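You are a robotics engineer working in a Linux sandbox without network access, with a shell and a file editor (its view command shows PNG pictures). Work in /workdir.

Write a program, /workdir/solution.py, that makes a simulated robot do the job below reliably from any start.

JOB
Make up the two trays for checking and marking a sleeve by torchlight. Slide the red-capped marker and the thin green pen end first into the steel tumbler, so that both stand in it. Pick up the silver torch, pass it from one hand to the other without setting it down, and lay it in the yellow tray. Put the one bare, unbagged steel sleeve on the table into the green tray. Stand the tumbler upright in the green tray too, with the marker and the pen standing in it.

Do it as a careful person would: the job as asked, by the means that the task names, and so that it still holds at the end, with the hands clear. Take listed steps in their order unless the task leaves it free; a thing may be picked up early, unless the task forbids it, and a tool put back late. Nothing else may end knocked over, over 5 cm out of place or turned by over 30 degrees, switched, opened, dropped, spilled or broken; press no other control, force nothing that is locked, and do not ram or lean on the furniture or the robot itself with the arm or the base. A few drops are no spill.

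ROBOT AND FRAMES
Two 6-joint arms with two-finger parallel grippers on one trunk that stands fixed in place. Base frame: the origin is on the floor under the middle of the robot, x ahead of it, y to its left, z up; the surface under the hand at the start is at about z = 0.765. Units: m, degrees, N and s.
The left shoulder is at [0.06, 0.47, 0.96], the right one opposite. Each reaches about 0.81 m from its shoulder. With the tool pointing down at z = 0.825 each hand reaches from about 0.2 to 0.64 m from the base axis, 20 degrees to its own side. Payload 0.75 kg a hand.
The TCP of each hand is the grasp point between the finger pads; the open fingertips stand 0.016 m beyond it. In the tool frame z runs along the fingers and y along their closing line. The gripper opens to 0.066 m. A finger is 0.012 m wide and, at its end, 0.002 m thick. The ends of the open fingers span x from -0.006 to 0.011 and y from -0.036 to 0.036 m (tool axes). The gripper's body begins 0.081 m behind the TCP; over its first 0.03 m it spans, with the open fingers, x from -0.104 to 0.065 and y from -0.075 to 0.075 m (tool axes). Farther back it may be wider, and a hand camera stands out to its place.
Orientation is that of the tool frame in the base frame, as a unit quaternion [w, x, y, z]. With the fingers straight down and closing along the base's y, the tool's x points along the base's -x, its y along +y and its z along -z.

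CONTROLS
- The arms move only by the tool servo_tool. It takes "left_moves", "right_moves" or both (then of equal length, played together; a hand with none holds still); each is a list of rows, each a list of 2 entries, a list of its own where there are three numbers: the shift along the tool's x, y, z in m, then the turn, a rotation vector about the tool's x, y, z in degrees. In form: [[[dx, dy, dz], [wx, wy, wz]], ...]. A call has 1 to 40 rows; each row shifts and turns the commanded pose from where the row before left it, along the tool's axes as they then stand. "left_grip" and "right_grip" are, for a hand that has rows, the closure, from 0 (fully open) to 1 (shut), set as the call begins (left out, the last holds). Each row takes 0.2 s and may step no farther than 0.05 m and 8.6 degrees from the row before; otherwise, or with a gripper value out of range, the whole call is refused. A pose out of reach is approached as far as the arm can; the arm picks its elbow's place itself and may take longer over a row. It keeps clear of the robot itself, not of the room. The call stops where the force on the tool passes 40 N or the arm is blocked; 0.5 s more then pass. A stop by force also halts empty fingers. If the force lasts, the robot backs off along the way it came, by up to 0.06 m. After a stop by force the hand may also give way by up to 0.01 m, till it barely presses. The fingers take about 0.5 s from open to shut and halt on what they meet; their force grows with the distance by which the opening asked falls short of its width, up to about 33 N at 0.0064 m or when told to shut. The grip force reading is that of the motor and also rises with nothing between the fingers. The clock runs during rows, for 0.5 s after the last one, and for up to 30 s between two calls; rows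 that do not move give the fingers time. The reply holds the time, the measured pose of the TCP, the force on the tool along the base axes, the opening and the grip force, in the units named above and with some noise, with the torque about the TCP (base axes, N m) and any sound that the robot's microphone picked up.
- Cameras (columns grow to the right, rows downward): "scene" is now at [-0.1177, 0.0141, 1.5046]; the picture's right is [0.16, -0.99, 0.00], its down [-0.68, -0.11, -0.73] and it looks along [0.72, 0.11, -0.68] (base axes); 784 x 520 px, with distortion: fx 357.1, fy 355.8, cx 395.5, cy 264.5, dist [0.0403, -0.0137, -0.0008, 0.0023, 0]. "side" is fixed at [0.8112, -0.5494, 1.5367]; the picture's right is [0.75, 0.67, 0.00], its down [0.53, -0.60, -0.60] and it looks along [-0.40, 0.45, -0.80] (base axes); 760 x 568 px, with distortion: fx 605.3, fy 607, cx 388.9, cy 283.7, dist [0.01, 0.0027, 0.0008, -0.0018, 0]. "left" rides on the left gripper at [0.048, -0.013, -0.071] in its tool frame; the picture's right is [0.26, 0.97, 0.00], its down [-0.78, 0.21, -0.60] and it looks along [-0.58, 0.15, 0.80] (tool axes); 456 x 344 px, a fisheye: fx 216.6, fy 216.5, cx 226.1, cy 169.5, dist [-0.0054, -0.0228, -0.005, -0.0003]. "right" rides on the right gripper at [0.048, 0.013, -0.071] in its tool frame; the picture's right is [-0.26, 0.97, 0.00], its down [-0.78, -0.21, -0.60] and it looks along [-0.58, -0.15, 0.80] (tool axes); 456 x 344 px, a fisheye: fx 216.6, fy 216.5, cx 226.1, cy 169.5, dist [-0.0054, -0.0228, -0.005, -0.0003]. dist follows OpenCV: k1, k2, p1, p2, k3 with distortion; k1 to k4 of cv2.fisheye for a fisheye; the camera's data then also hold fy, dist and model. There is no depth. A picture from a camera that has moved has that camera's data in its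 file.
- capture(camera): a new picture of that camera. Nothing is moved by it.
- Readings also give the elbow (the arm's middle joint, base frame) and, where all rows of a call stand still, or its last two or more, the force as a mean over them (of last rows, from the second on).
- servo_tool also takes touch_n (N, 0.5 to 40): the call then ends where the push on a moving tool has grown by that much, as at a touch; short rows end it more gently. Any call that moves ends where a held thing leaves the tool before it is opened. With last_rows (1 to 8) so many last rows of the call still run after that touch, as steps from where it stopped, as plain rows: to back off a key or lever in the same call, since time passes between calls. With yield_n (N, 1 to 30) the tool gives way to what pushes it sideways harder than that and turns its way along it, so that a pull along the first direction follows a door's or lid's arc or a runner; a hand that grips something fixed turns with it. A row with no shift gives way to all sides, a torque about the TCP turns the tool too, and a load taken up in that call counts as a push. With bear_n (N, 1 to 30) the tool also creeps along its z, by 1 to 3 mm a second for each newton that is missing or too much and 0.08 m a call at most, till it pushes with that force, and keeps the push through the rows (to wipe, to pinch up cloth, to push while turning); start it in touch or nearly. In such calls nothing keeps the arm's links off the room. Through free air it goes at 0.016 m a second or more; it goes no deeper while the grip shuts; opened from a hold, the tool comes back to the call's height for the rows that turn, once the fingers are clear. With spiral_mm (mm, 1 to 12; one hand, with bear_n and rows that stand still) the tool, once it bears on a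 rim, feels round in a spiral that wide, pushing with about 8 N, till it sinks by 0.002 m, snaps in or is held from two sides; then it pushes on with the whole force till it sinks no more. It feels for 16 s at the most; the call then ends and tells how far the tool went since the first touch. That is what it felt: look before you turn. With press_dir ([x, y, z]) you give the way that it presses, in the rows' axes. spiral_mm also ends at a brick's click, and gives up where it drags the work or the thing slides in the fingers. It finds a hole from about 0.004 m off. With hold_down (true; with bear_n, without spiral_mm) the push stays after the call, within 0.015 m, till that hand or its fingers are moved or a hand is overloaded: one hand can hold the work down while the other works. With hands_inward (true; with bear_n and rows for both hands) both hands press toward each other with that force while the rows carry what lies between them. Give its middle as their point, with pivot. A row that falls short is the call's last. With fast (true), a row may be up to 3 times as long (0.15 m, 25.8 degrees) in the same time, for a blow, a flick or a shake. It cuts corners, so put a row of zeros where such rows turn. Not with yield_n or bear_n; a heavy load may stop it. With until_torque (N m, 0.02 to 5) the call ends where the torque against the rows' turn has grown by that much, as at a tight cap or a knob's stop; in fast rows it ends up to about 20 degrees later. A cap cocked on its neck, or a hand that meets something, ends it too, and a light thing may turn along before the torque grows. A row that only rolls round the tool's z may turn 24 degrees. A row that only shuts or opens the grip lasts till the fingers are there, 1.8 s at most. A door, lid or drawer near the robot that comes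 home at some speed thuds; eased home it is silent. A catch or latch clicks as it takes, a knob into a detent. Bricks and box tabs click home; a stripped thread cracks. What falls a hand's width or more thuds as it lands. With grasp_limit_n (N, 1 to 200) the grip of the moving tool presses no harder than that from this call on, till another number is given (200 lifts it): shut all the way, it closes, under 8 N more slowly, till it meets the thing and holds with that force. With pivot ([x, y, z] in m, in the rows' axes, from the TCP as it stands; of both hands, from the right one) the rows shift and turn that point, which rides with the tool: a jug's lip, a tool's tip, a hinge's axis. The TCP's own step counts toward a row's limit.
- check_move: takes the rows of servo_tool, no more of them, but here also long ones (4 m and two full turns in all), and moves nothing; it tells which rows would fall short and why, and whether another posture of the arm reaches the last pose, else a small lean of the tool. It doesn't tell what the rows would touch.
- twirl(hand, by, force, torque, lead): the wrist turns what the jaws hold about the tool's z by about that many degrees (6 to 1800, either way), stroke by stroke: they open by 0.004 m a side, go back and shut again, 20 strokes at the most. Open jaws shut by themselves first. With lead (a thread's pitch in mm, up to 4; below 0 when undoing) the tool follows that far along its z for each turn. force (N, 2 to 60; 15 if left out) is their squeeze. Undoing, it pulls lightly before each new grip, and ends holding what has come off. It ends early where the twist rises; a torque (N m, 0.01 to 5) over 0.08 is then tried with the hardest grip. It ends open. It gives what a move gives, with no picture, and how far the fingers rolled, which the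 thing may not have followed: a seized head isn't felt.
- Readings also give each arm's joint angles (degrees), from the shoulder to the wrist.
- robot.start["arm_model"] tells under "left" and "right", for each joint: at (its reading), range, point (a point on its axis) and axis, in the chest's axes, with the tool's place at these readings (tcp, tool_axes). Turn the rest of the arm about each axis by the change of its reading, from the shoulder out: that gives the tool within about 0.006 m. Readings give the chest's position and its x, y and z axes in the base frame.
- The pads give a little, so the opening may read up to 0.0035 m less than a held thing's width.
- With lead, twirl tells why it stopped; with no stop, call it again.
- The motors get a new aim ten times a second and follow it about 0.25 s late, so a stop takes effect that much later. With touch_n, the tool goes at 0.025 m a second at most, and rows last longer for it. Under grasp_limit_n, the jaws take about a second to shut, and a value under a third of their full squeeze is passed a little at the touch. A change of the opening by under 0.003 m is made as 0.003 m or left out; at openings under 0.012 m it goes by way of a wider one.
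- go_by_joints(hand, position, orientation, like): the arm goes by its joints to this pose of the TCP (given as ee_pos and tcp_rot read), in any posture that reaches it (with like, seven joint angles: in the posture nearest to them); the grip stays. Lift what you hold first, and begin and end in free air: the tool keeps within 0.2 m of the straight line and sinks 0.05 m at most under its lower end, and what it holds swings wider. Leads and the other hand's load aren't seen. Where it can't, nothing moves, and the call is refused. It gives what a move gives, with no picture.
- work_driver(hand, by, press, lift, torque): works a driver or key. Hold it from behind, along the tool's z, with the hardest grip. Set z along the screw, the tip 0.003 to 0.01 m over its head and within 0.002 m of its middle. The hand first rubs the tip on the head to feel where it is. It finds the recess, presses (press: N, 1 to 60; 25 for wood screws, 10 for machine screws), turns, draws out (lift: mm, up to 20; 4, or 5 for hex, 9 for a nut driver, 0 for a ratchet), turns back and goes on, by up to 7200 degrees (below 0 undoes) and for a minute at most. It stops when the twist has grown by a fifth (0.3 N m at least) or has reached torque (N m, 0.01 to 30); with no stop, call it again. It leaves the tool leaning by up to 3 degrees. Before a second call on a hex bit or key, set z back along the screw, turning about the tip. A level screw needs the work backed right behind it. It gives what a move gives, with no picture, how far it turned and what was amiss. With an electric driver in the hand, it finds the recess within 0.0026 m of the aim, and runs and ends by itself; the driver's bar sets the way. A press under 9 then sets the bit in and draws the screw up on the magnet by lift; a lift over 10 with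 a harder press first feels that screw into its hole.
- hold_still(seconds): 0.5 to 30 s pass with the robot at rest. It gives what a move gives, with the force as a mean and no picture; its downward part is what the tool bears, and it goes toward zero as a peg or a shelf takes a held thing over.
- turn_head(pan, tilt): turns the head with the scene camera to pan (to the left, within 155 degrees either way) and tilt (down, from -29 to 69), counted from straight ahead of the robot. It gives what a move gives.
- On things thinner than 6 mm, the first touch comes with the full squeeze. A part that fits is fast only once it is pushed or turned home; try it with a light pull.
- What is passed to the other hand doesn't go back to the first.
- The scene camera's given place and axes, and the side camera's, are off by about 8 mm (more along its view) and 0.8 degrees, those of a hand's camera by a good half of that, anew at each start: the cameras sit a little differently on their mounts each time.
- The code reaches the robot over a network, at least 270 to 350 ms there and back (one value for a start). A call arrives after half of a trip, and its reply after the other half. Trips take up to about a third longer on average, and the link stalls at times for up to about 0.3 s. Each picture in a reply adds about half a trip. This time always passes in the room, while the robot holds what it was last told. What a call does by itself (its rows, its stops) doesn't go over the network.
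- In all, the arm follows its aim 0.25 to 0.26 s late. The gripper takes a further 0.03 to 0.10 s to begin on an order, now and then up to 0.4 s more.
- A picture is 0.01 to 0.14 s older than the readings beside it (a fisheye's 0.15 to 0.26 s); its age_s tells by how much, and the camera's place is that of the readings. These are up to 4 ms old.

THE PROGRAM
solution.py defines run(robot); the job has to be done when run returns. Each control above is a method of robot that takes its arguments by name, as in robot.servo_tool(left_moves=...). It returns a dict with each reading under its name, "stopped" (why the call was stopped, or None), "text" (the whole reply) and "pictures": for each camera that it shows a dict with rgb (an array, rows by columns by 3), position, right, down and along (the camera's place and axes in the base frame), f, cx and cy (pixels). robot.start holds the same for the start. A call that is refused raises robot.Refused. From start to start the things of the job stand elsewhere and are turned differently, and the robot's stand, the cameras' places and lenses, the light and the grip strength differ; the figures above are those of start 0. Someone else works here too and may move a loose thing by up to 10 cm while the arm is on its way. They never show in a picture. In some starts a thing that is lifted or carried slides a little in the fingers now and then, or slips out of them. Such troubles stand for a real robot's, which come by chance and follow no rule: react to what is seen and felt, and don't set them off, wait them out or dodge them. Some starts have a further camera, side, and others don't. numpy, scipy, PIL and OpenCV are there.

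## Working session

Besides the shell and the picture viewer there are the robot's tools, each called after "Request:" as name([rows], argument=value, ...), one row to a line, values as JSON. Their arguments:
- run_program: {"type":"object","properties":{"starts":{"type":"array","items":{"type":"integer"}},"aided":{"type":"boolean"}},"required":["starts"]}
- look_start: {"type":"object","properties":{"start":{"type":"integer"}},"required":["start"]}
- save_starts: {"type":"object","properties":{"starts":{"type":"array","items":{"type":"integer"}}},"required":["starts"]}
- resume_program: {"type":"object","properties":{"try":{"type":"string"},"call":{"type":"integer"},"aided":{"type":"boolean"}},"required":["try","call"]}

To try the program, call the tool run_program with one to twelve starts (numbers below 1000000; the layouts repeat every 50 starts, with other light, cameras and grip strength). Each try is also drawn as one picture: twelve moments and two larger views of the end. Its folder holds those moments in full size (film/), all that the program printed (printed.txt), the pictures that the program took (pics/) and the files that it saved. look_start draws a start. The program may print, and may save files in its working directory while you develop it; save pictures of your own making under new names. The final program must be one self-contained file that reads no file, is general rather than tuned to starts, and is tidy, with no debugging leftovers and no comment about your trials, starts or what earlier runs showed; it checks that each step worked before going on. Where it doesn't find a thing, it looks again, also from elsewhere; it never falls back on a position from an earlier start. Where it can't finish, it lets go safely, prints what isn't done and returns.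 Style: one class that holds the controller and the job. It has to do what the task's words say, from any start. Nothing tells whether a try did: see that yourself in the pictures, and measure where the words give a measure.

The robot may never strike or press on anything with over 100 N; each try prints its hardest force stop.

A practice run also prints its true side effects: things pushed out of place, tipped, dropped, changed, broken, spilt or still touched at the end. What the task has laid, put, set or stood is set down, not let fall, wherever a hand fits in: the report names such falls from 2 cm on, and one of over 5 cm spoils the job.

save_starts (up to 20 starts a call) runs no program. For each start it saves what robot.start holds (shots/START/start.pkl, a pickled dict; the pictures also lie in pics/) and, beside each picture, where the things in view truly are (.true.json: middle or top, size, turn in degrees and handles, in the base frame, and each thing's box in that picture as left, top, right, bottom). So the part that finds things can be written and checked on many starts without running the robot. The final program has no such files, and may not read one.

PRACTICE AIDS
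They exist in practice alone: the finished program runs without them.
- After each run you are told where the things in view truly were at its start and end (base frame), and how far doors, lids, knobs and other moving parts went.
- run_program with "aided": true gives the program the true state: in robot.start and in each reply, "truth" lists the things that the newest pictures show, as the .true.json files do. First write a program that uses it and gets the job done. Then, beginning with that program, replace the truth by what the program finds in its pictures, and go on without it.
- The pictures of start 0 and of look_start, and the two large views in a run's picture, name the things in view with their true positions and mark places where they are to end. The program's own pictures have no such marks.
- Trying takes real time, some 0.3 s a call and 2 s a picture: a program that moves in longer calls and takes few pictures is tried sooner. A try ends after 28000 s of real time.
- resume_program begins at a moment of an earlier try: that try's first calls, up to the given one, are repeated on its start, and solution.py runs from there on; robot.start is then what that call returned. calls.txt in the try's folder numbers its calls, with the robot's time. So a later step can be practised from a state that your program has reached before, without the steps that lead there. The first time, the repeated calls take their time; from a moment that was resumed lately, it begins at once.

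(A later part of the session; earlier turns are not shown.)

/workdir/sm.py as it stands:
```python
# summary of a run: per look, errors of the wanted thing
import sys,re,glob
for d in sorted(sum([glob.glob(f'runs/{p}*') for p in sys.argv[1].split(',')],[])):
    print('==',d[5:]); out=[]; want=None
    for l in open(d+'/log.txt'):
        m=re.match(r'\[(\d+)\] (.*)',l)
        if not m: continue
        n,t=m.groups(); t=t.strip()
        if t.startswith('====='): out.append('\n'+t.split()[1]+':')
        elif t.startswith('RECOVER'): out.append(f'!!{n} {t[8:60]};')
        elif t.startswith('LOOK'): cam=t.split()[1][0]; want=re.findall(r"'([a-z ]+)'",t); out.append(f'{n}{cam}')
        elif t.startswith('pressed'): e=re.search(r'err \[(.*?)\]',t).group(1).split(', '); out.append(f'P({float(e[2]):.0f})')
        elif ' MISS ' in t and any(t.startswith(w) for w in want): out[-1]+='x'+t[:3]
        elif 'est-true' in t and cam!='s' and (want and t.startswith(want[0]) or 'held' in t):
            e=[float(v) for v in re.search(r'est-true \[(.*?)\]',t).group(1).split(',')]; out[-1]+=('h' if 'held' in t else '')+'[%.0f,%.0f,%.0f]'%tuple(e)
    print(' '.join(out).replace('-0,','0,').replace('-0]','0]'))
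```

Request:
run_program(starts=[51,53,54,55,56,57,58,59,60,61,62,63], aided=true)

```text
start 51: the program ran to its end; ended at 343 s after 140 calls; force stops 0; side effects: none; picture: runs/012_start51/film.png
truly, at the start (base frame, m): marker pen middle [0.42, -0.16, 0.774], turned 90.0 degrees; tumbler top [0.525, 0.048, 0.769], turned 100.0 degrees; pen middle [0.37, -0.201, 0.77], turned -96.0 degrees; torch middle [0.399, 0.194, 0.787], turned -145.0 degrees; yellow sample tray top [0.508, -0.17, 0.767], turned -89.0 degrees; bare steel sleeve middle [0.349, -0.014, 0.782], turned 165.0 degrees; green bore-ok tray top [0.56, 0.22, 0.767], turned 90.0 degrees; steel tumbler middle [0.525, 0.048, 0.814], turned 100.0 degrees; green bore-ok tray middle [0.56, 0.22, 0.782], turned 90.0 degrees; yellow sample tray middle [0.508, -0.17, 0.782], turned -89.0 degrees
truly, at the end (base frame, m): marker pen middle [0.559, 0.274, 0.84], turned 15.0 degrees; tumbler top [0.563, 0.263, 0.773], turned 96.0 degrees; pen middle [0.562, 0.251, 0.835], turned 59.0 degrees; torch middle [0.526, -0.159, 0.8], turned 92.0 degrees; yellow sample tray top [0.511, -0.169, 0.767], turned -88.0 degrees; bare steel sleeve middle [0.565, 0.179, 0.786], turned -117.0 degrees; green bore-ok tray top [0.56, 0.22, 0.767], turned 90.0 degrees; steel tumbler middle [0.563, 0.263, 0.818], turned 96.0 degrees; green water bottle middle [0.5, -0.72, 0.891], turned 90.0 degrees
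Done: both trays are made up.

start 53: the program ran to its end; ended at 975 s after 364 calls; force stops 0; side effects: none; picture: runs/012_start53/film.png
truly, at the start (base frame, m): marker pen middle [0.403, -0.273, 0.774], turned -81.0 degrees; tumbler top [0.598, -0.093, 0.769], turned 110.0 degrees; pen middle [0.343, -0.214, 0.77], turned 91.0 degrees; torch middle [0.373, 0.105, 0.787], turned -18.0 degrees; yellow sample tray top [0.525, -0.279, 0.767], turned 103.0 degrees; bare steel sleeve middle [0.38, -0.065, 0.782], turned 65.0 degrees; green bore-ok tray top [0.56, 0.12, 0.767], turned 90.0 degrees; steel tumbler middle [0.598, -0.093, 0.814], turned 110.0 degrees; yellow sample tray middle [0.525, -0.279, 0.782], turned 103.0 degrees; bagged steel sleeve middle [0.713, -0.289, 0.783], turned -172.0 degrees; bagged steel sleeve middle [0.713, -0.365, 0.783], turned 112.0 degrees; green bore-ok tray middle [0.56, 0.12, 0.782], turned 90.0 degrees; bagged steel sleeve middle [0.703, -0.445, 0.783], turned 34.0 degrees; bagged steel sleeve middle [0.74, -0.215, 0.783], turned -70.0 degrees; bagged steel sleeve middle [0.69, -0.525, 0.783], turned 53.0 degrees; bagged steel sleeve middle [0.778, -0.326, 0.783], turned -93.0 degrees
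truly, at the end (base frame, m): marker pen middle [0.577, 0.166, 0.839], turned 163.0 degrees; tumbler top [0.564, 0.157, 0.773], turned -157.0 degrees; pen middle [0.565, 0.142, 0.836], turned -122.0 degrees; torch middle [0.534, -0.275, 0.785], turned -76.0 degrees; yellow sample tray top [0.538, -0.275, 0.767], turned 102.0 degrees; bare steel sleeve middle [0.568, 0.079, 0.786], turned 113.0 degrees; green bore-ok tray top [0.56, 0.12, 0.767], turned 90.0 degrees; steel tumbler middle [0.564, 0.157, 0.818], turned -157.0 degrees; lid middle [0.5, -0.82, 1.013], turned 90.0 degrees; yellow sample tray middle [0.538, -0.275, 0.782], turned 102.0 degrees
Setback: the left hand closed to 0.015 m on the tumbler.
Setback: the pen is not where it was.
Setback: the pen is not where it was.
Setback: the pen is not where it was.
Setback: the pen is not where it was.
Setback: the pen is not where it was.
Setback: the pen is not where it was.
Setback: the pen is not where it was.
Setback: the pen is not where it was.
Setback: the pen is not where it was.
Setback: the pen is not where it was.
Setback: the pen is not where it was.
Setback: the pen is not where it was.
Setback: the pen is not where it was.
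Setback: the pen is not where it was.
Setback: the pen is not where it was.
Setback: the pen is not where it was.
Setback: the pen is not where it was.
Setback: the pen is not where it was.
Setback: the pen is not where it was.
Setback: the pen is not where it was.
Setback: the pen is not where it was.
Setback: the pen is not where it was.
Setback: the pen is not where it was.
Setback: the pen is not where it was.
Not done: the pen is not seen in the tumbler.

start 54: the program ran to its end; ended at 2094 s after 867 calls; force stops 0; side effects: tumbler tipped; picture: runs/012_start54/film.png
truly, at the start (base frame, m): marker pen middle [0.437, -0.162, 0.774], turned -58.0 degrees; tumbler top [0.557, 0.038, 0.769], turned -165.0 degrees; pen middle [0.405, -0.08, 0.77], turned 0.0 degrees; torch middle [0.376, 0.228, 0.787], turned 161.0 degrees; yellow sample tray top [0.57, -0.2, 0.767], turned 90.0 degrees; bare steel sleeve middle [0.377, 0.003, 0.782], turned -15.0 degrees; green bore-ok tray top [0.56, 0.22, 0.767], turned 90.0 degrees; steel tumbler middle [0.557, 0.038, 0.814], turned -165.0 degrees; green bore-ok tray middle [0.56, 0.22, 0.782], turned 90.0 degrees; yellow sample tray middle [0.57, -0.2, 0.782], turned 90.0 degrees
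truly, at the end (base frame, m): marker pen middle [0.384, 0.18, 0.78], turned 106.0 degrees; tumbler top [0.371, 0.251, 0.793], turned 16.0 degrees; pen middle [0.399, 0.179, 0.777], turned 106.0 degrees; torch middle [0.579, -0.194, 0.787], turned 95.0 degrees; yellow sample tray top [0.575, -0.2, 0.767], turned 91.0 degrees; bare steel sleeve middle [0.564, 0.176, 0.786], turned 36.0 degrees; green bore-ok tray top [0.56, 0.22, 0.767], turned 90.0 degrees; steel tumbler middle [0.383, 0.208, 0.797], turned 16.0 degrees; lid middle [0.5, -0.72, 1.013], turned 90.0 degrees; green water bottle middle [0.5, -0.72, 0.891], turned 90.0 degrees
Setback: the pen is not where it was.
Setback: the left hand closed to 0.000 m on the tumbler.
Setback: the left hand closed to 0.000 m on the tumbler.
Setback: the left hand closed to 0.000 m on the tumbler.
Setback: the left hand closed to 0.000 m on the tumbler.
Setback: the tumbler is not where it was.
Setback: the tumbler is not where it was.
Setback: the tumbler is not where it was.
Setback: the tumbler is not where it was.
Setback: the left hand closed to 0.000 m on the tumbler.
Setback: the left hand does not get settled before the tumbler.
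Setback: the pen is not where it was.
Setback: the pen is not where it was.
Setback: the pen is not where it was.
Setback: the pen is not where it was.
Setback: the pen is not where it was.
Setback: the tumbler is not where it was.
Setback: the left hand closed to 0.000 m on the tumbler.
Setback: the tumbler is not where it was.
Setback: the left hand closed to 0.000 m on the tumbler.
Setback: the left hand closed to 0.000 m on the tumbler.
Setback: the left hand closed to 0.000 m on the tumbler.
Setback: the left hand closed to 0.000 m on the tumbler.
Setback: the left hand closed to 0.000 m on the tumbler.
Setback: the left hand closed to 0.000 m on the tumbler.
Setback: the left hand closed to 0.000 m on the tumbler.
Setback: the left hand does not get settled before the tumbler.
Setback: the left hand closed to 0.000 m on the tumbler.
Setback: the left hand closed to 0.000 m on the tumbler.
Setback: the left hand closed to 0.000 m on the tumbler.
Setback: the left hand closed to 0.000 m on the tumbler.
Setback: the left hand closed to 0.000 m on the tumbler.
Setback: the left hand closed to 0.000 m on the tumbler.
Setback: the left hand closed to 0.000 m on the tumbler.
Setback: the left hand closed to 0.000 m on the tumbler.
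Setback: the left hand closed to 0.000 m on the tumbler.
Setback: the tumbler is not where it was.
Setback: the tumbler is not where it was.
Not done: the marker is not seen in the tumbler.
Not done: the pen is not seen in the tumbler.
Not done: the tumbler is not seen in the green tray.

start 55: the program ran to its end; ended at 951 s after 359 calls; force stops 1, the hardest at 40 N; side effects: none; picture: runs/012_start55/film.png
truly, at the start (base frame, m): marker pen middle [0.414, -0.118, 0.774], turned 84.0 degrees; tumbler top [0.611, 0.057, 0.769], turned -134.0 degrees; pen middle [0.35, -0.251, 0.77], turned -154.0 degrees; torch middle [0.41, 0.198, 0.787], turned -137.0 degrees; yellow sample tray top [0.516, -0.221, 0.767], turned 94.0 degrees; bare steel sleeve middle [0.498, 0.013, 0.782], turned 156.0 degrees; green bore-ok tray top [0.56, 0.22, 0.767], turned 90.0 degrees; steel tumbler middle [0.611, 0.057, 0.814], turned -134.0 degrees; green bore-ok tray middle [0.56, 0.22, 0.782], turned 90.0 degrees; yellow sample tray middle [0.516, -0.221, 0.782], turned 94.0 degrees; bagged steel sleeve middle [0.715, 0.26, 0.785], turned 130.0 degrees; milky bag middle [0.716, 0.278, 0.767]; milky bag middle [0.719, 0.268, 0.766]
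truly, at the end (base frame, m): marker pen middle [0.569, 0.248, 0.837], turned 107.0 degrees; tumbler top [0.562, 0.257, 0.773], turned -169.0 degrees; pen middle [0.549, 0.251, 0.837], turned -18.0 degrees; torch middle [0.523, -0.215, 0.786], turned 92.0 degrees; yellow sample tray top [0.523, -0.218, 0.767], turned 94.0 degrees; bare steel sleeve middle [0.568, 0.177, 0.786], turned 178.0 degrees; green bore-ok tray top [0.56, 0.22, 0.767], turned 90.0 degrees; steel tumbler middle [0.562, 0.257, 0.818], turned -169.0 degrees; lid middle [0.5, -0.72, 1.013], turned 90.0 degrees; green water bottle middle [0.5, -0.72, 0.891], turned 90.0 degrees
Setback: the pen met something on its way down.
Setback: the left hand was stopped in row 3 (left hand): the force on the tool passed its limit at 40 N (the readings are from after the stop); the commanded pose is now the measured one.
Setback: the left hand does not see the green tray.
Setback: the pen is not where it was.
Setback: the pen is not where it was.
Setback: the pen is not where it was.
Setback: the pen is not where it was.
Setback: the pen is not where it was.
Setback: the pen is not where it was.
Setback: the pen is not where it was.
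Setback: the pen is not where it was.
Setback: the pen is not where it was.
Setback: the pen is not where it was.
Setback: the pen is not where it was.
Setback: the pen is not where it was.
Setback: the pen is not where it was.
Setback: the pen is not where it was.
Setback: the pen is not where it was.
Setback: the pen is not where it was.
Setback: the pen is not where it was.
Setback: the pen is not where it was.
Setback: the pen is not where it was.
Setback: the pen is not where it was.
Setback: the pen is not where it was.
Setback: the pen is not where it was.
Setback: the pen is not where it was.
Setback: the pen is not where it was.
Not done: the pen is not seen in the tumbler.

start 56: the program ran to its end; ended at 1069 s after 417 calls; force stops 0; side effects: none; picture: runs/012_start56/film.png
truly, at the start (base frame, m): marker pen middle [0.422, -0.227, 0.774], turned -107.0 degrees; tumbler top [0.458, 0.015, 0.769], turned -36.0 degrees; pen middle [0.344, -0.136, 0.77], turned 75.0 degrees; torch middle [0.38, 0.17, 0.787], turned -66.0 degrees; yellow sample tray top [0.554, -0.175, 0.767], turned 74.0 degrees; bare steel sleeve middle [0.328, 0.028, 0.782], turned 94.0 degrees; green bore-ok tray top [0.559, 0.21, 0.767], turned 93.0 degrees; steel tumbler middle [0.458, 0.015, 0.814], turned -36.0 degrees; yellow sample tray middle [0.554, -0.175, 0.782], turned 74.0 degrees; green bore-ok tray middle [0.559, 0.21, 0.782], turned 93.0 degrees; bagged steel sleeve middle [0.714, -0.189, 0.783], turned -172.0 degrees; bagged steel sleeve middle [0.713, -0.265, 0.783], turned 112.0 degrees; bagged steel sleeve middle [0.703, -0.345, 0.783], turned 34.0 degrees; bagged steel sleeve middle [0.74, -0.115, 0.783], turned -70.0 degrees
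truly, at the end (base frame, m): marker pen middle [0.576, 0.242, 0.839], turned -72.0 degrees; tumbler top [0.562, 0.252, 0.773], turned -24.0 degrees; pen middle [0.565, 0.263, 0.836], turned 51.0 degrees; torch middle [0.566, -0.17, 0.787], turned 79.0 degrees; yellow sample tray top [0.555, -0.174, 0.767], turned 74.0 degrees; bare steel sleeve middle [0.566, 0.167, 0.786], turned 172.0 degrees; green bore-ok tray top [0.559, 0.21, 0.767], turned 93.0 degrees; steel tumbler middle [0.562, 0.252, 0.818], turned -24.0 degrees; lid middle [0.5, -0.72, 1.013], turned 90.0 degrees; green water bottle middle [0.5, -0.72, 0.891], turned 90.0 degrees
Setback: the left hand was stopped in row 9 (left hand): the held thing left the tool; the commanded pose is now the measured one.
Setback: the left hand does not see the pen.
Setback: the left hand does not see the pen.
Setback: the pen is not where it was.
Setback: the pen is not where it was.
Setback: the pen is not where it was.
Setback: the pen is not where it was.
Setback: the pen is not where it was.
Setback: the pen is not where it was.
Setback: the pen is not where it was.
Setback: the pen is not where it was.
Setback: the pen is not where it was.
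Setback: the pen is not where it was.
Setback: the pen is not where it was.
Setback: the pen is not where it was.
Setback: the pen is not where it was.
Setback: the pen is not where it was.
Setback: the pen is not where it was.
Setback: the pen is not where it was.
Setback: the pen is not where it was.
Setback: the pen is not where it was.
Setback: the pen is not where it was.
Setback: the pen is not where it was.
Setback: the pen is not where it was.
Setback: the pen is not where it was.
Setback: the pen is not where it was.
Setback: the pen is not where it was.
Not done: the pen is not seen in the tumbler.

start 57: the program ran to its end; ended at 770 s after 303 calls; force stops 0; side effects: sleeve tipped; passed tray was pushed out of place; sleeve was dropped, not set down; picture: runs/012_start57/film.png
truly, at the start (base frame, m): marker pen middle [0.457, -0.144, 0.774], turned 79.0 degrees; tumbler top [0.614, -0.056, 0.769], turned 175.0 degrees; pen middle [0.345, -0.157, 0.77], turned -131.0 degrees; torch middle [0.452, 0.195, 0.787], turned -98.0 degrees; yellow sample tray top [0.576, -0.209, 0.767], turned -92.0 degrees; bare steel sleeve middle [0.461, -0.01, 0.782], turned 39.0 degrees; green bore-ok tray top [0.56, 0.22, 0.767], turned 90.0 degrees; steel tumbler middle [0.614, -0.056, 0.814], turned 175.0 degrees; yellow sample tray middle [0.576, -0.209, 0.782], turned -92.0 degrees; green bore-ok tray middle [0.56, 0.22, 0.782], turned 90.0 degrees; bagged steel sleeve middle [0.714, -0.189, 0.783], turned -172.0 degrees; bagged steel sleeve middle [0.713, -0.265, 0.783], turned 112.0 degrees; bagged steel sleeve middle [0.703, -0.345, 0.783], turned 34.0 degrees; bagged steel sleeve middle [0.74, -0.115, 0.783], turned -70.0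 degrees; bagged steel sleeve middle [0.69, -0.425, 0.783], turned 53.0 degrees
truly, at the end (base frame, m): marker pen middle [0.578, 0.465, 0.84], turned 157.0 degrees; tumbler top [0.593, 0.461, 0.773], turned -70.0 degrees; pen middle [0.588, 0.474, 0.836], turned -30.0 degrees; torch middle [0.587, -0.209, 0.787], turned 90.0 degrees; yellow sample tray top [0.572, -0.208, 0.767], turned -94.0 degrees; bare steel sleeve middle [0.9, -0.106, 0.799], turned 143.0 degrees; green bore-ok tray top [0.586, 0.417, 0.767], turned 83.0 degrees; steel tumbler middle [0.593, 0.461, 0.818], turned -70.0 degrees; green water bottle middle [0.5, -0.72, 0.891], turned 90.0 degrees; green bore-ok tray middle [0.586, 0.417, 0.782], turned 83.0 degrees
Setback: the right hand closed to 0.000 m on the marker.
Setback: the left hand was stopped in row 10 (left hand): the held thing left the tool; the commanded pose is now the measured one.
Not done: the sleeve is not seen in the green tray.

start 58: the program ran to its end; ended at 2074 s after 706 calls; force stops 0; side effects: tumbler tipped; picture: runs/012_start58/film.png
truly, at the start (base frame, m): marker pen middle [0.405, -0.249, 0.774], turned -91.0 degrees; tumbler top [0.519, 0.002, 0.769], turned -158.0 degrees; pen middle [0.387, -0.129, 0.77], turned -20.0 degrees; torch middle [0.364, 0.163, 0.787], turned 41.0 degrees; yellow sample tray top [0.521, -0.278, 0.767], turned -75.0 degrees; bare steel sleeve middle [0.364, -0.025, 0.782], turned 159.0 degrees; green bore-ok tray top [0.543, 0.162, 0.767], turned 91.0 degrees; steel tumbler middle [0.519, 0.002, 0.814], turned -158.0 degrees; yellow sample tray middle [0.521, -0.278, 0.782], turned -75.0 degrees; green bore-ok tray middle [0.543,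 0.162, 0.782], turned 91.0 degrees; bagged steel sleeve middle [0.713, -0.239, 0.783], turned -172.0 degrees; bagged steel sleeve middle [0.713, -0.315, 0.783], turned 112.0 degrees; bagged steel sleeve middle [0.74, -0.165, 0.783], turned -70.0 degrees; bagged steel sleeve middle [0.703, -0.395, 0.783], turned 34.0 degrees
truly, at the end (base frame, m): marker pen middle [0.598, -0.022, 0.779], turned 36.0 degrees; tumbler top [0.541, -0.063, 0.793], turned -51.0 degrees; pen middle [0.597, -0.004, 0.778], turned -141.0 degrees; torch middle [0.526, -0.283, 0.786], turned 102.0 degrees; yellow sample tray top [0.521, -0.278, 0.767], turned -75.0 degrees; bare steel sleeve middle [0.546, 0.12, 0.786], turned -131.0 degrees; green bore-ok tray top [0.543, 0.162, 0.767], turned 91.0 degrees; steel tumbler middle [0.576, -0.035, 0.797], turned -51.0 degrees; lid middle [0.5, -0.77, 1.013], turned 90.0 degrees; green water bottle middle [0.5, -0.77, 0.891], turned 90.0 degrees; yellow sample tray middle [0.521, -0.278, 0.782], turned -75.0 degrees
e it was.
Setback: the pen is not where it was.
Setback: the pen is not where it was.
Setback: the pen is not where it was.
Setback: the pen is not where it was.
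Setback: the pen is not where it was.
Setback: the pen is not where it was.
Setback: the pen is not where it was.
Setback: the pen is not where it was.
Setback: the left hand was stopped in row 1 (left hand): the held thing left the tool; the commanded pose is now the measured one.
Setback: the tumbler is not where it was.
Setback: the left hand closed to 0.000 m on the tumbler.
Setback: the tumbler is not where it was.
Setback: the tumbler is not where it was.
Setback: the tumbler is not where it was.
Setback: the tumbler is not where it was.
Setback: the tumbler is not where it was.
Setback: the tumbler is not where it was.
Setback: the tumbler is not where it was.
Setback: the tumbler is not where it was.
Setback: the tumbler is not where it was.
Setback: the tumbler is not where it was.
Setback: the pen is not where it was.
Setback: the pen is not where it was.
Setback: the pen is not where it was.
Setback: the pen is not where it was.
Setback: the pen is not where it was.
Setback: the pen is not where it was.
Setback: the pen is not where it was.
Setback: the pen is not where it was.
Setback: the pen is not where it was.
Setback: the pen is not where it was.
Setback: the pen is not where it was.
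Setback: the pen is not where it was.
Setback: the tumbler is not where it was.
Setback: the tumbler is not where it was.
Setback: the left hand closed to 0.000 m on the tumbler.
Setback: the tumbler is not where it was.
Setback: the left hand closed to 0.000 m on the tumbler.
Setback: the left hand closed to 0.000 m on the tumbler.
Setback: the left hand closed to 0.000 m on the tumbler.
Setback: the left hand closed to 0.000 m on the tumbler.
Setback: the left hand closed to 0.000 m on the tumbler.
Setback: the left hand closed to 0.000 m on the tumbler.
Setback: the pen is not where it was.
Setback: the pen is not where it was.
Setback: the pen is not where it was.
Setback: the pen is not where it was.
Setback: the pen is not where it was.
Setback: the pen is not where it was.
Setback: the pen is not where it was.
Setback: the pen is not where it was.
Setback: the pen is not where it was.
Setback: the pen is not where it was.
Setback: the pen is not where it was.
Setback: the pen is not where it was.
Not done: the pen is not seen in the tumbler.
Not done: the tumbler is not seen in the green tray.

start 59: the program ran to its end; ended at 1377 s after 578 calls; force stops 0; side effects: tumbler tipped; picture: runs/012_start59/film.png
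truly, at the start (base frame, m): marker pen middle [0.459, -0.125, 0.774], turned -81.0 degrees; tumbler top [0.547, 0.084, 0.769], turned -100.0 degrees; pen middle [0.386, -0.213, 0.77], turned 77.0 degrees; torch middle [0.427, 0.227, 0.787], turned -137.0 degrees; yellow sample tray top [0.601, -0.132, 0.767], turned -176.0 degrees; bare steel sleeve middle [0.415, 0.064, 0.782], turned 125.0 degrees; green bore-ok tray top [0.581, 0.247, 0.767], turned -88.0 degrees; steel tumbler middle [0.547, 0.084, 0.814], turned -100.0 degrees; green bore-ok tray middle [0.581, 0.247, 0.782], turned -88.0 degrees
truly, at the end (base frame, m): marker pen middle [0.548, 0.128, 0.803], turned 95.0 degrees; tumbler top [0.552, 0.059, 0.789], turned -112.0 degrees; pen middle [0.657, 0.031, 0.771], turned -129.0 degrees; torch middle [0.603, -0.134, 0.787], turned 6.0 degrees; yellow sample tray top [0.602, -0.135, 0.767], turned -176.0 degrees; bare steel sleeve middle [0.586, 0.208, 0.786], turned 175.0 degrees; green bore-ok tray top [0.581, 0.247, 0.767], turned -88.0 degrees; steel tumbler middle [0.55, 0.098, 0.81], turned -112.0 degrees; lid middle [0.55, -0.67, 1.013], turned 90.0 degrees; green water bottle middle [0.55, -0.67, 0.891], turned 90.0 degrees
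 was.
Setback: the tumbler is not where it was.
Setback: the tumbler is not where it was.
Setback: the tumbler is not where it was.
Setback: the tumbler is not where it was.
Setback: the tumbler is not where it was.
Setback: the tumbler is not where it was.
Setback: the tumbler is not where it was.
Setback: the tumbler is not where it was.
Setback: the tumbler is not where it was.
Setback: neither hand can take the pen.
Setback: neither hand can take the pen.
Setback: neither hand can take the pen.
Setback: neither hand can take the pen.
Setback: neither hand can take the pen.
Setback: neither hand can take the pen.
Setback: neither hand can take the pen.
Setback: neither hand can take the pen.
Setback: neither hand can take the pen.
Setback: neither hand can take the pen.
Setback: neither hand can take the pen.
Setback: neither hand can take the pen.
Setback: the tumbler is not where it was.
Setback: the tumbler is not where it was.
Setback: the tumbler is not where it was.
Setback: the tumbler is not where it was.
Setback: the tumbler is not where it was.
Setback: the tumbler is not where it was.
Setback: the tumbler is not where it was.
Setback: the tumbler is not where it was.
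Setback: the tumbler is not where it was.
Setback: the tumbler is not where it was.
Setback: the tumbler is not where it was.
Setback: the tumbler is not where it was.
Setback: neither hand can take the pen.
Setback: neither hand can take the pen.
Setback: neither hand can take the pen.
Setback: neither hand can take the pen.
Setback: neither hand can take the pen.
Setback: neither hand can take the pen.
Setback: neither hand can take the pen.
Setback: neither hand can take the pen.
Setback: neither hand can take the pen.
Setback: neither hand can take the pen.
Setback: neither hand can take the pen.
Setback: neither hand can take the pen.
Setback: the tumbler is not where it was.
Setback: the tumbler is not where it was.
Setback: the tumbler is not where it was.
Setback: the tumbler is not where it was.
Setback: the tumbler is not where it was.
Setback: the tumbler is not where it was.
Setback: the tumbler is not where it was.
Setback: the tumbler is not where it was.
Setback: the tumbler is not where it was.
Setback: the tumbler is not where it was.
Setback: the tumbler is not where it was.
Setback: the tumbler is not where it was.
Not done: the marker is not seen in the tumbler.
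Not done: the pen is not seen in the tumbler.
Not done: the tumbler is not seen in the green tray.

start 60: the program ran to its end; ended at 845 s after 336 calls; force stops 1, the hardest at 40 N; side effects: none; picture: runs/012_start60/film.png
truly, at the start (base frame, m): marker pen middle [0.457, -0.187, 0.774], turned 71.0 degrees; tumbler top [0.521, 0.046, 0.769], turned 116.0 degrees; pen middle [0.385, -0.195, 0.77], turned -108.0 degrees; torch middle [0.362, 0.167, 0.787], turned -31.0 degrees; yellow sample tray top [0.57, -0.2, 0.767], turned 90.0 degrees; bare steel sleeve middle [0.442, -0.06, 0.782], turned 175.0 degrees; green bore-ok tray top [0.56, 0.22, 0.767], turned 90.0 degrees; steel tumbler middle [0.521, 0.046, 0.814], turned 116.0 degrees; green bore-ok tray middle [0.56, 0.22, 0.782], turned 90.0 degrees; yellow sample tray middle [0.57, -0.2, 0.782], turned 90.0 degrees
truly, at the end (base frame, m): marker pen middle [0.571, 0.26, 0.84], turned 20.0 degrees; tumbler top [0.566, 0.258, 0.773], turned 114.0 degrees; pen middle [0.56, 0.245, 0.836], turned 106.0 degrees; torch middle [0.587, -0.202, 0.785], turned 89.0 degrees; yellow sample tray top [0.568, -0.198, 0.767], turned 89.0 degrees; bare steel sleeve middle [0.567, 0.177, 0.786], turned -164.0 degrees; green bore-ok tray top [0.56, 0.22, 0.767], turned 90.0 degrees; steel tumbler middle [0.566, 0.258, 0.818], turned 114.0 degrees; green water bottle middle [0.5, -0.72, 0.891], turned 90.0 degrees
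truly, parts that move: height gauge's slide slides from 0 (shut) to 140 (open) mm: 140 at the start, 140 to 140 on the way, 140 at the end
Setback: the left hand was stopped in row 3 (left hand): the force on the tool passed its limit at 40 N (the readings are from after the stop); the commanded pose is now the measured one.
Setback: the pen is not where it was.
Setback: the pen is not where it was.
Setback: the pen is not where it was.
Setback: the pen is not where it was.
Setback: the pen is not where it was.
Setback: the pen is not where it was.
Setback: the pen is not where it was.
Setback: the pen is not where it was.
Setback: the pen is not where it was.
Setback: the pen is not where it was.
Setback: the pen is not where it was.
Setback: the pen is not where it was.
Setback: the pen is not where it was.
Setback: the pen is not where it was.
Setback: the pen is not where it was.
Setback: the pen is not where it was.
Setback: the pen is not where it was.
Setback: the pen is not where it was.
Setback: the pen is not where it was.
Setback: the pen is not where it was.
Setback: the pen is not where it was.
Setback: the pen is not where it was.
Setback: the pen is not where it was.
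Setback: the pen is not where it was.
Not done: the pen is not seen in the tumbler.

start 61: the program ran to its end; ended at 378 s after 151 calls; force stops 0; side effects: none; picture: runs/012_start61/film.png
truly, at the start (base frame, m): marker pen middle [0.401, -0.237, 0.774], turned 95.0 degrees; tumbler top [0.545, 0.038, 0.769], turned -92.0 degrees; pen middle [0.355, -0.105, 0.77], turned 82.0 degrees; torch middle [0.363, 0.225, 0.787], turned -70.0 degrees; yellow sample tray top [0.547, -0.175, 0.767], turned 115.0 degrees; bare steel sleeve middle [0.382, 0.036, 0.782], turned 57.0 degrees; green bore-ok tray top [0.539, 0.238, 0.767], turned 79.0 degrees; steel tumbler middle [0.545, 0.038, 0.814], turned -92.0 degrees; green bore-ok tray middle [0.539, 0.238, 0.782], turned 79.0 degrees; yellow sample tray middle [0.547, -0.175, 0.782], turned 115.0 degrees
truly, at the end (base frame, m): marker pen middle [0.554, 0.267, 0.837], turned 143.0 degrees; tumbler top [0.551, 0.28, 0.773], turned -96.0 degrees; pen middle [0.542, 0.292, 0.836], turned 159.0 degrees; torch middle [0.564, -0.171, 0.786], turned 113.0 degrees; yellow sample tray top [0.543, -0.177, 0.767], turned 116.0 degrees; bare steel sleeve middle [0.532, 0.196, 0.786], turned 107.0 degrees; green bore-ok tray top [0.539, 0.238, 0.767], turned 79.0 degrees; steel tumbler middle [0.551, 0.28, 0.818], turned -96.0 degrees; lid middle [0.5, -0.72, 1.013], turned 90.0 degrees; green water bottle middle [0.5, -0.72, 0.891], turned 90.0 degrees; green bore-ok tray middle [0.539, 0.238, 0.782], turned 79.0 degrees
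Setback: the left hand closed to 0.013 m on the tumbler.
Done: both trays are made up.

start 62: the program ran to its end; ended at 1473 s after 618 calls; force stops 0; side effects: tumbler tipped; picture: runs/012_start62/film.png
truly, at the start (base frame, m): marker pen middle [0.471, -0.173, 0.774], turned 85.0 degrees; tumbler top [0.613, 0.038, 0.769], turned 143.0 degrees; pen middle [0.392, -0.281, 0.77], turned -8.0 degrees; torch middle [0.429, 0.195, 0.787], turned 84.0 degrees; yellow sample tray top [0.57, -0.2, 0.767], turned 90.0 degrees; bare steel sleeve middle [0.364, -0.019, 0.782], turned -26.0 degrees; green bore-ok tray top [0.56, 0.22, 0.767], turned 90.0 degrees; steel tumbler middle [0.613, 0.038, 0.814], turned 143.0 degrees; yellow sample tray middle [0.57, -0.2, 0.782], turned 90.0 degrees; green bore-ok tray middle [0.56, 0.22, 0.782], turned 90.0 degrees
truly, at the end (base frame, m): marker pen middle [0.603, -0.033, 0.781], turned 72.0 degrees; tumbler top [0.634, 0.048, 0.793], turned 161.0 degrees; pen middle [0.616, -0.04, 0.776], turned -108.0 degrees; torch middle [0.574, -0.198, 0.787], turned 96.0 degrees; yellow sample tray top [0.57, -0.2, 0.767], turned 90.0 degrees; bare steel sleeve middle [0.568, 0.173, 0.786], turned 42.0 degrees; green bore-ok tray top [0.56, 0.22, 0.767], turned 90.0 degrees; steel tumbler middle [0.622, 0.006, 0.797], turned 161.0 degrees; lid middle [0.5, -0.72, 1.013], turned 90.0 degrees; green water bottle middle [0.5, -0.72, 0.891], turned 90.0 degrees
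Setback: the left hand was stopped in row 9 (left hand): the held thing left the tool; the commanded pose is now the measured one.
Setback: the tumbler is not where it was.
Setback: the right hand closed to 0.000 m on the tumbler.
Setback: the tumbler is not where it was.
Setback: the tumbler is not where it was.
Setback: the tumbler is not where it was.
Setback: the tumbler is not where it was.
Setback: the tumbler is not where it was.
Setback: the tumbler is not where it was.
Setback: the tumbler is not where it was.
Setback: the tumbler is not where it was.
Setback: the tumbler is not where it was.
Setback: the tumbler is not where it was.
Setback: the tumbler is not where it was.
Setback: the tumbler is not where it was.
Setback: the tumbler is not where it was.
Setback: the tumbler is not where it was.
Setback: the tumbler is not where it was.
Setback: the tumbler is not where it was.
Setback: the tumbler is not where it was.
Setback: the tumbler is not where it was.
Setback: the tumbler is not where it was.
Setback: the tumbler is not where it was.
Setback: the tumbler is not where it was.
Setback: the tumbler is not where it was.
Setback: the tumbler is not where it was.
Setback: the tumbler is not where it was.
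Setback: the tumbler is not where it was.
Setback: the tumbler is not where it was.
Setback: the tumbler is not where it was.
Setback: the tumbler is not where it was.
Setback: the tumbler is not where it was.
Setback: the tumbler is not where it was.
Setback: the tumbler is not where it was.
Setback: the tumbler is not where it was.
Setback: the tumbler is not where it was.
Not done: the marker is not seen in the tumbler.
Not done: the pen is not seen in the tumbler.
Not done: the tumbler is not seen in the green tray.

start 63: the program ran to its end; ended at 370 s after 140 calls; force stops 0; side effects: none; picture: runs/012_start63/film.png
truly, at the start (base frame, m): marker pen middle [0.381, -0.06, 0.774], turned 112.0 degrees; tumbler top [0.548, 0.091, 0.769], turned -90.0 degrees; pen middle [0.34, -0.207, 0.77], turned -116.0 degrees; torch middle [0.362, 0.28, 0.787], turned -36.0 degrees; yellow sample tray top [0.539, -0.131, 0.767], turned -71.0 degrees; bare steel sleeve middle [0.431, 0.08, 0.782], turned -102.0 degrees; green bore-ok tray top [0.56, 0.27, 0.767], turned 90.0 degrees; steel tumbler middle [0.548, 0.091, 0.814], turned -90.0 degrees; yellow sample tray middle [0.539, -0.131, 0.782], turned -71.0 degrees; green bore-ok tray middle [0.56, 0.27, 0.782], turned 90.0 degrees; bagged steel sleeve middle [0.715, 0.31, 0.785], turned 130.0 degrees; bagged steel sleeve middle [0.714, -0.139, 0.783], turned -172.0 degrees
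truly, at the end (base frame, m): marker pen middle [0.545, 0.221, 0.84], turned 178.0 degrees; tumbler top [0.561, 0.228, 0.773], turned -57.0 degrees; pen middle [0.571, 0.219, 0.836], turned 103.0 degrees; torch middle [0.562, -0.118, 0.787], turned 112.0 degrees; yellow sample tray top [0.539, -0.128, 0.767], turned -71.0 degrees; bare steel sleeve middle [0.559, 0.311, 0.786], turned -69.0 degrees; green bore-ok tray top [0.56, 0.27, 0.767], turned 90.0 degrees; steel tumbler middle [0.561, 0.228, 0.818], turned -57.0 degrees; lid middle [0.5, -0.67, 1.013], turned 90.0 degrees; green water bottle middle [0.5, -0.67, 0.891], turned 90.0 degrees
Done: both trays are made up.
```

```bash
cd /workdir && python3 sm.py 012_start53,012_start54,012_start59,012_start62 | cut -c1-620 | awk 'NR<=200' | grep -v '^$' | awk '/^==/{c=0} {c++} c<=8'
```

```text
== 012_start53
4s 
marker: 5s 7r[11,1,0] 9r[7,1,0] P(-0) 16rh[6,-1,0] 18rh[7,-3,2][8,-3,0] P(2) 27s 
pen: 28s 30r[5,0,0] 32r[4,0,0] P(1) 40rh[3,-1,0] 42r[8,2,0]h[4,2,3] P(3) 52s 
torch: 53s 55l[6,2,-3] 57l[4,2,-3] P(0) 64lh[3,0,-3] 67lh[-4,0,-3] 69rh[2,0,0] P(0) 79rh[3,-5,3] 81r[6,0,0]h[5,0,9] P(8) 91s 
sleeve: 92s 94l[3,0,0] 96l[1,1,0] P(0) 101lh[1,1,0] 103l[7,2,0]h[2,2,1] P(2) 113s 
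tumbler: 114s 116r[4,-1,0] 118r[3,-2,0] P(-1) 125rh[2,-2,1] P(-0) 133s 135l[3,3,0] 137l[4,3,0] 139l[3,3,0] P(7) !!143 the left hand closed to 0.015 m on the tumbler; 147s 150l[3,3,0] 152l[2,1,0] P(1) 157lh[3,4,2] 159l[5,1,0]h[4,3,3] P(4) 169s 170s 
pen: 171s 173lxpen 175lxpen !!175 the pen is not where it was; 179s 181lxpen 183lxpen !!183 the pen is not where it was; 187s 189lxpen 191lxpen !!191 the pen is not where it was; 195s 197lxpen 199lxpen !!199 the pen is not where it was; 203s 205lxpen 207lxpen !!207 the pen is not where it was; 211s 213lxpen 215lxpen !!215 the pen is not where it was; 219s 221lxpen 223lxpen !!223 the pen is not where it was; 227s 229lxpen 231lxpen !!231 the pen is not where it was; 235s 237lxpen 239lxpen !!239 the pen is not where it was; 243s 245lxpen 247lxpen !!247 the pen is not where it was; 251s 253lxpen 255lxpen !!255 the pe
== 012_start54
4s 
marker: 5s 7r[11,4,0] 9r[6,3,0] P(0) 17rh[2,1,3] 19rh[7,-1,2][7,-2,0] P(4) 29s 
pen: 30s 32r[3,3,0] 34r[3,4,0] P(-0) 41rh[2,4,2] 43r[5,-3,0]h[7,-2,-8] P(9) 53sxpen 55l[1,-2,0]xpen 57l[2,-2,0]xpen 59sxpen 61sxpen 63sxpen 65lxpen 67lxpen 69l[9,293,-67] 71lxpen 73lxpen !!73 the pen is not where it was; 78sxpen 80lxpen 82lxpen 84sxpen 86sxpen 88sxpen 90lxpen 92lxpen 94lxpen 97r 99r 101r 
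torch: 104s 106l[-1,-3,-3] 108l[-1,-2,-3] P(0) 113lh[0,2,-2] 115lh[-5,0,3] 117rh[-4,0,0] P(-0) 126rh[1,-4,2] 128r[4,0,0]h[-2,-8,6] P(5) 138s 
sleeve: 139s 141l[-2,-1,0] 143l[1,-1,0] P(-1) 150lh[0,-1,-1] 152l[4,1,0]h[1,2,0] P(-1) 161s 
tumbler: 162s 164l[2,2,0] 166l[2,3,0] P(1) 171lh[12,-37,34] 173l[4,1,0]h[29,-34,30] P(-3) 182s 184l[152,-27,20] 186l[151,-23,20] 188l[151,-19,20] P(-2) !!193 the left hand closed to 0.000 m on the tumbler; 197s 200l[177,-29,20] 202l[177,-29,20] P(1) !!207 the left hand closed to 0.000 m on the tumbler; 211s 214l[176,-28,20] 216l[177,-28,20] P(-2) !!221 the left hand closed to 0.000 m on the tumbler; 225s 228l[144,-44,20] 230l[144,-40,20] P(-0) !!235 the left hand closed to 0.000 m on the tumbler; 239s 242l[145,-34,20] 244l[148,-26,20] 246lxtum 248lxtum !!248 the tumbler is not where it was; 252s 254l[150,-23,20] 
marker: 338s 
== 012_start59
4s 
marker: 5s 7r[8,1,0] 9r[7,-1,0] P(-0) 14rh[7,-2,1] 16rh[7,-1,0][7,-4,0] P(0) 25s 
pen: 26s 28r[2,-1,0] 30r[2,-1,0] P(0) 38rh[3,-1,-3] 40r[7,-4,0]h[7,0,0] P(-3) 49sxtumxpen 51lxtum 53lxtum 55lxtumxpen 57lxtumxpen 59sxtum 61sxtum 63s !!63 neither hand can take the pen; 65sxtum 67lxtum 69lxtum 71s !!71 neither hand can take the pen; 72s !!72 neither hand can take the pen; 73s !!73 neither hand can take the pen; 74s !!74 neither hand can take the pen; 75s !!75 neither hand can take the pen; 76s !!76 neither hand can take the pen; 77s !!77 neither hand can take the pen; 78s !!78 neither hand can take the pen; 79s !!79 neither hand can take the pen; 
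torch: 80s 82l[3,1,-3] 84l[2,0,-3] P(-0) 89lh[0,0,-1] 91lh[-1,1,-2] 93rh[4,1,-1] P(2) 100rh[2,-5,1] 103r[6,-1,0]h[4,1,7] P(6) 113s 
sleeve: 114s 116l[5,0,0] 118l[4,4,0] P(1) 125lh[4,2,5] 127l[8,3,0]h[3,2,4] P(5) 137s 
tumbler: 138s 140rxtum 142rxtum !!142 the tumbler is not where it was; 146s 148rxtum 150rxtum !!150 the tumbler is not where it was; 154s 156rxtum 158rxtum !!158 the tumbler is not where it was; 162s 164rxtum 166rxtum !!166 the tumbler is not where it was; 170s 172rxtum 174rxtum !!174 the tumbler is not where it was; 178s 180rxtum 182rxtum !!182 the tumbler is not where it was; 186s 188rxtum 190rxtum !!190 the tumbler is not where it was; 194s 196rxtum 198rxtum !!198 the tumbler is not where it was; 202s 204rxtum 206rxtum !!206 the tumbler is not where it was; 210s 212rxtum 214rxtum !!214 the tumbler is not where
marker: 260sxmar 262rxmarxtum 264rxmarxtum 266sxmar 268sxmar 270sxmar 272lxmar 274lxmar 276lxmar 279rxmar 281rxmar 283rxmar 
== 012_start62
4s 
marker: 5s 7r[7,1,0] 9r[4,1,0] P(-0) 16rh[2,1,2] 18rh[5,3,0][3,1,0] P(2) 27s 
pen: 28s 30r[4,3,0] 32r[2,4,0] P(0) 40rh[0,3,-1] 42r[7,0,0]h[4,1,-5] P(0) 51s 
torch: 52s 54l[4,2,-3] 56l[4,2,-3] P(1) 61lh[3,2,0] 63lh[0,-1,0] 65rh[1,-1,-1] P(-1) 74rh[0,-2,-4] 76r[6,-2,0]h[-1,-7,4] P(4) 86s 
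sleeve: 87s 89l[1,-1,0] 91l[2,-2,0] P(1) 98lh[3,1,-1] 100l[7,1,0]h[3,-1,1] P(-1) 109s 
tumbler: 110s 112l[2,2,0] 114l[1,2,0] P(0) !!120 the left hand was stopped in row 9 (left hand): the ; 124s 126rxtum 128rxtum !!128 the tumbler is not where it was; 132s 134r[63,-433,16] 136rxtum 138r[61,-431,16] P(-1) !!143 the right hand closed to 0.000 m on the tumbler; 147s 150rxtum 152rxtum !!152 the tumbler is not where it was; 156s 158rxtum 160rxtum !!160 the tumbler is not where it was; 164s 166rxtum 168rxtum !!168 the tumbler is not where it was; 172s 174rxtum 176rxtum !!176 the tumbler is not where it was; 180s 182rxtum 184rxtum !!184 the tumbler is not where it was; 188s 190rxtum 192rxtum !!192 the tum
marker: 250sxmar 252rxmarxtum 254rxmarxtum 256sxmar 258sxmar 260sxmar 262lxmar 264lxmar 266lxmar 269rxmar 271rxmar 273rxmar 
```

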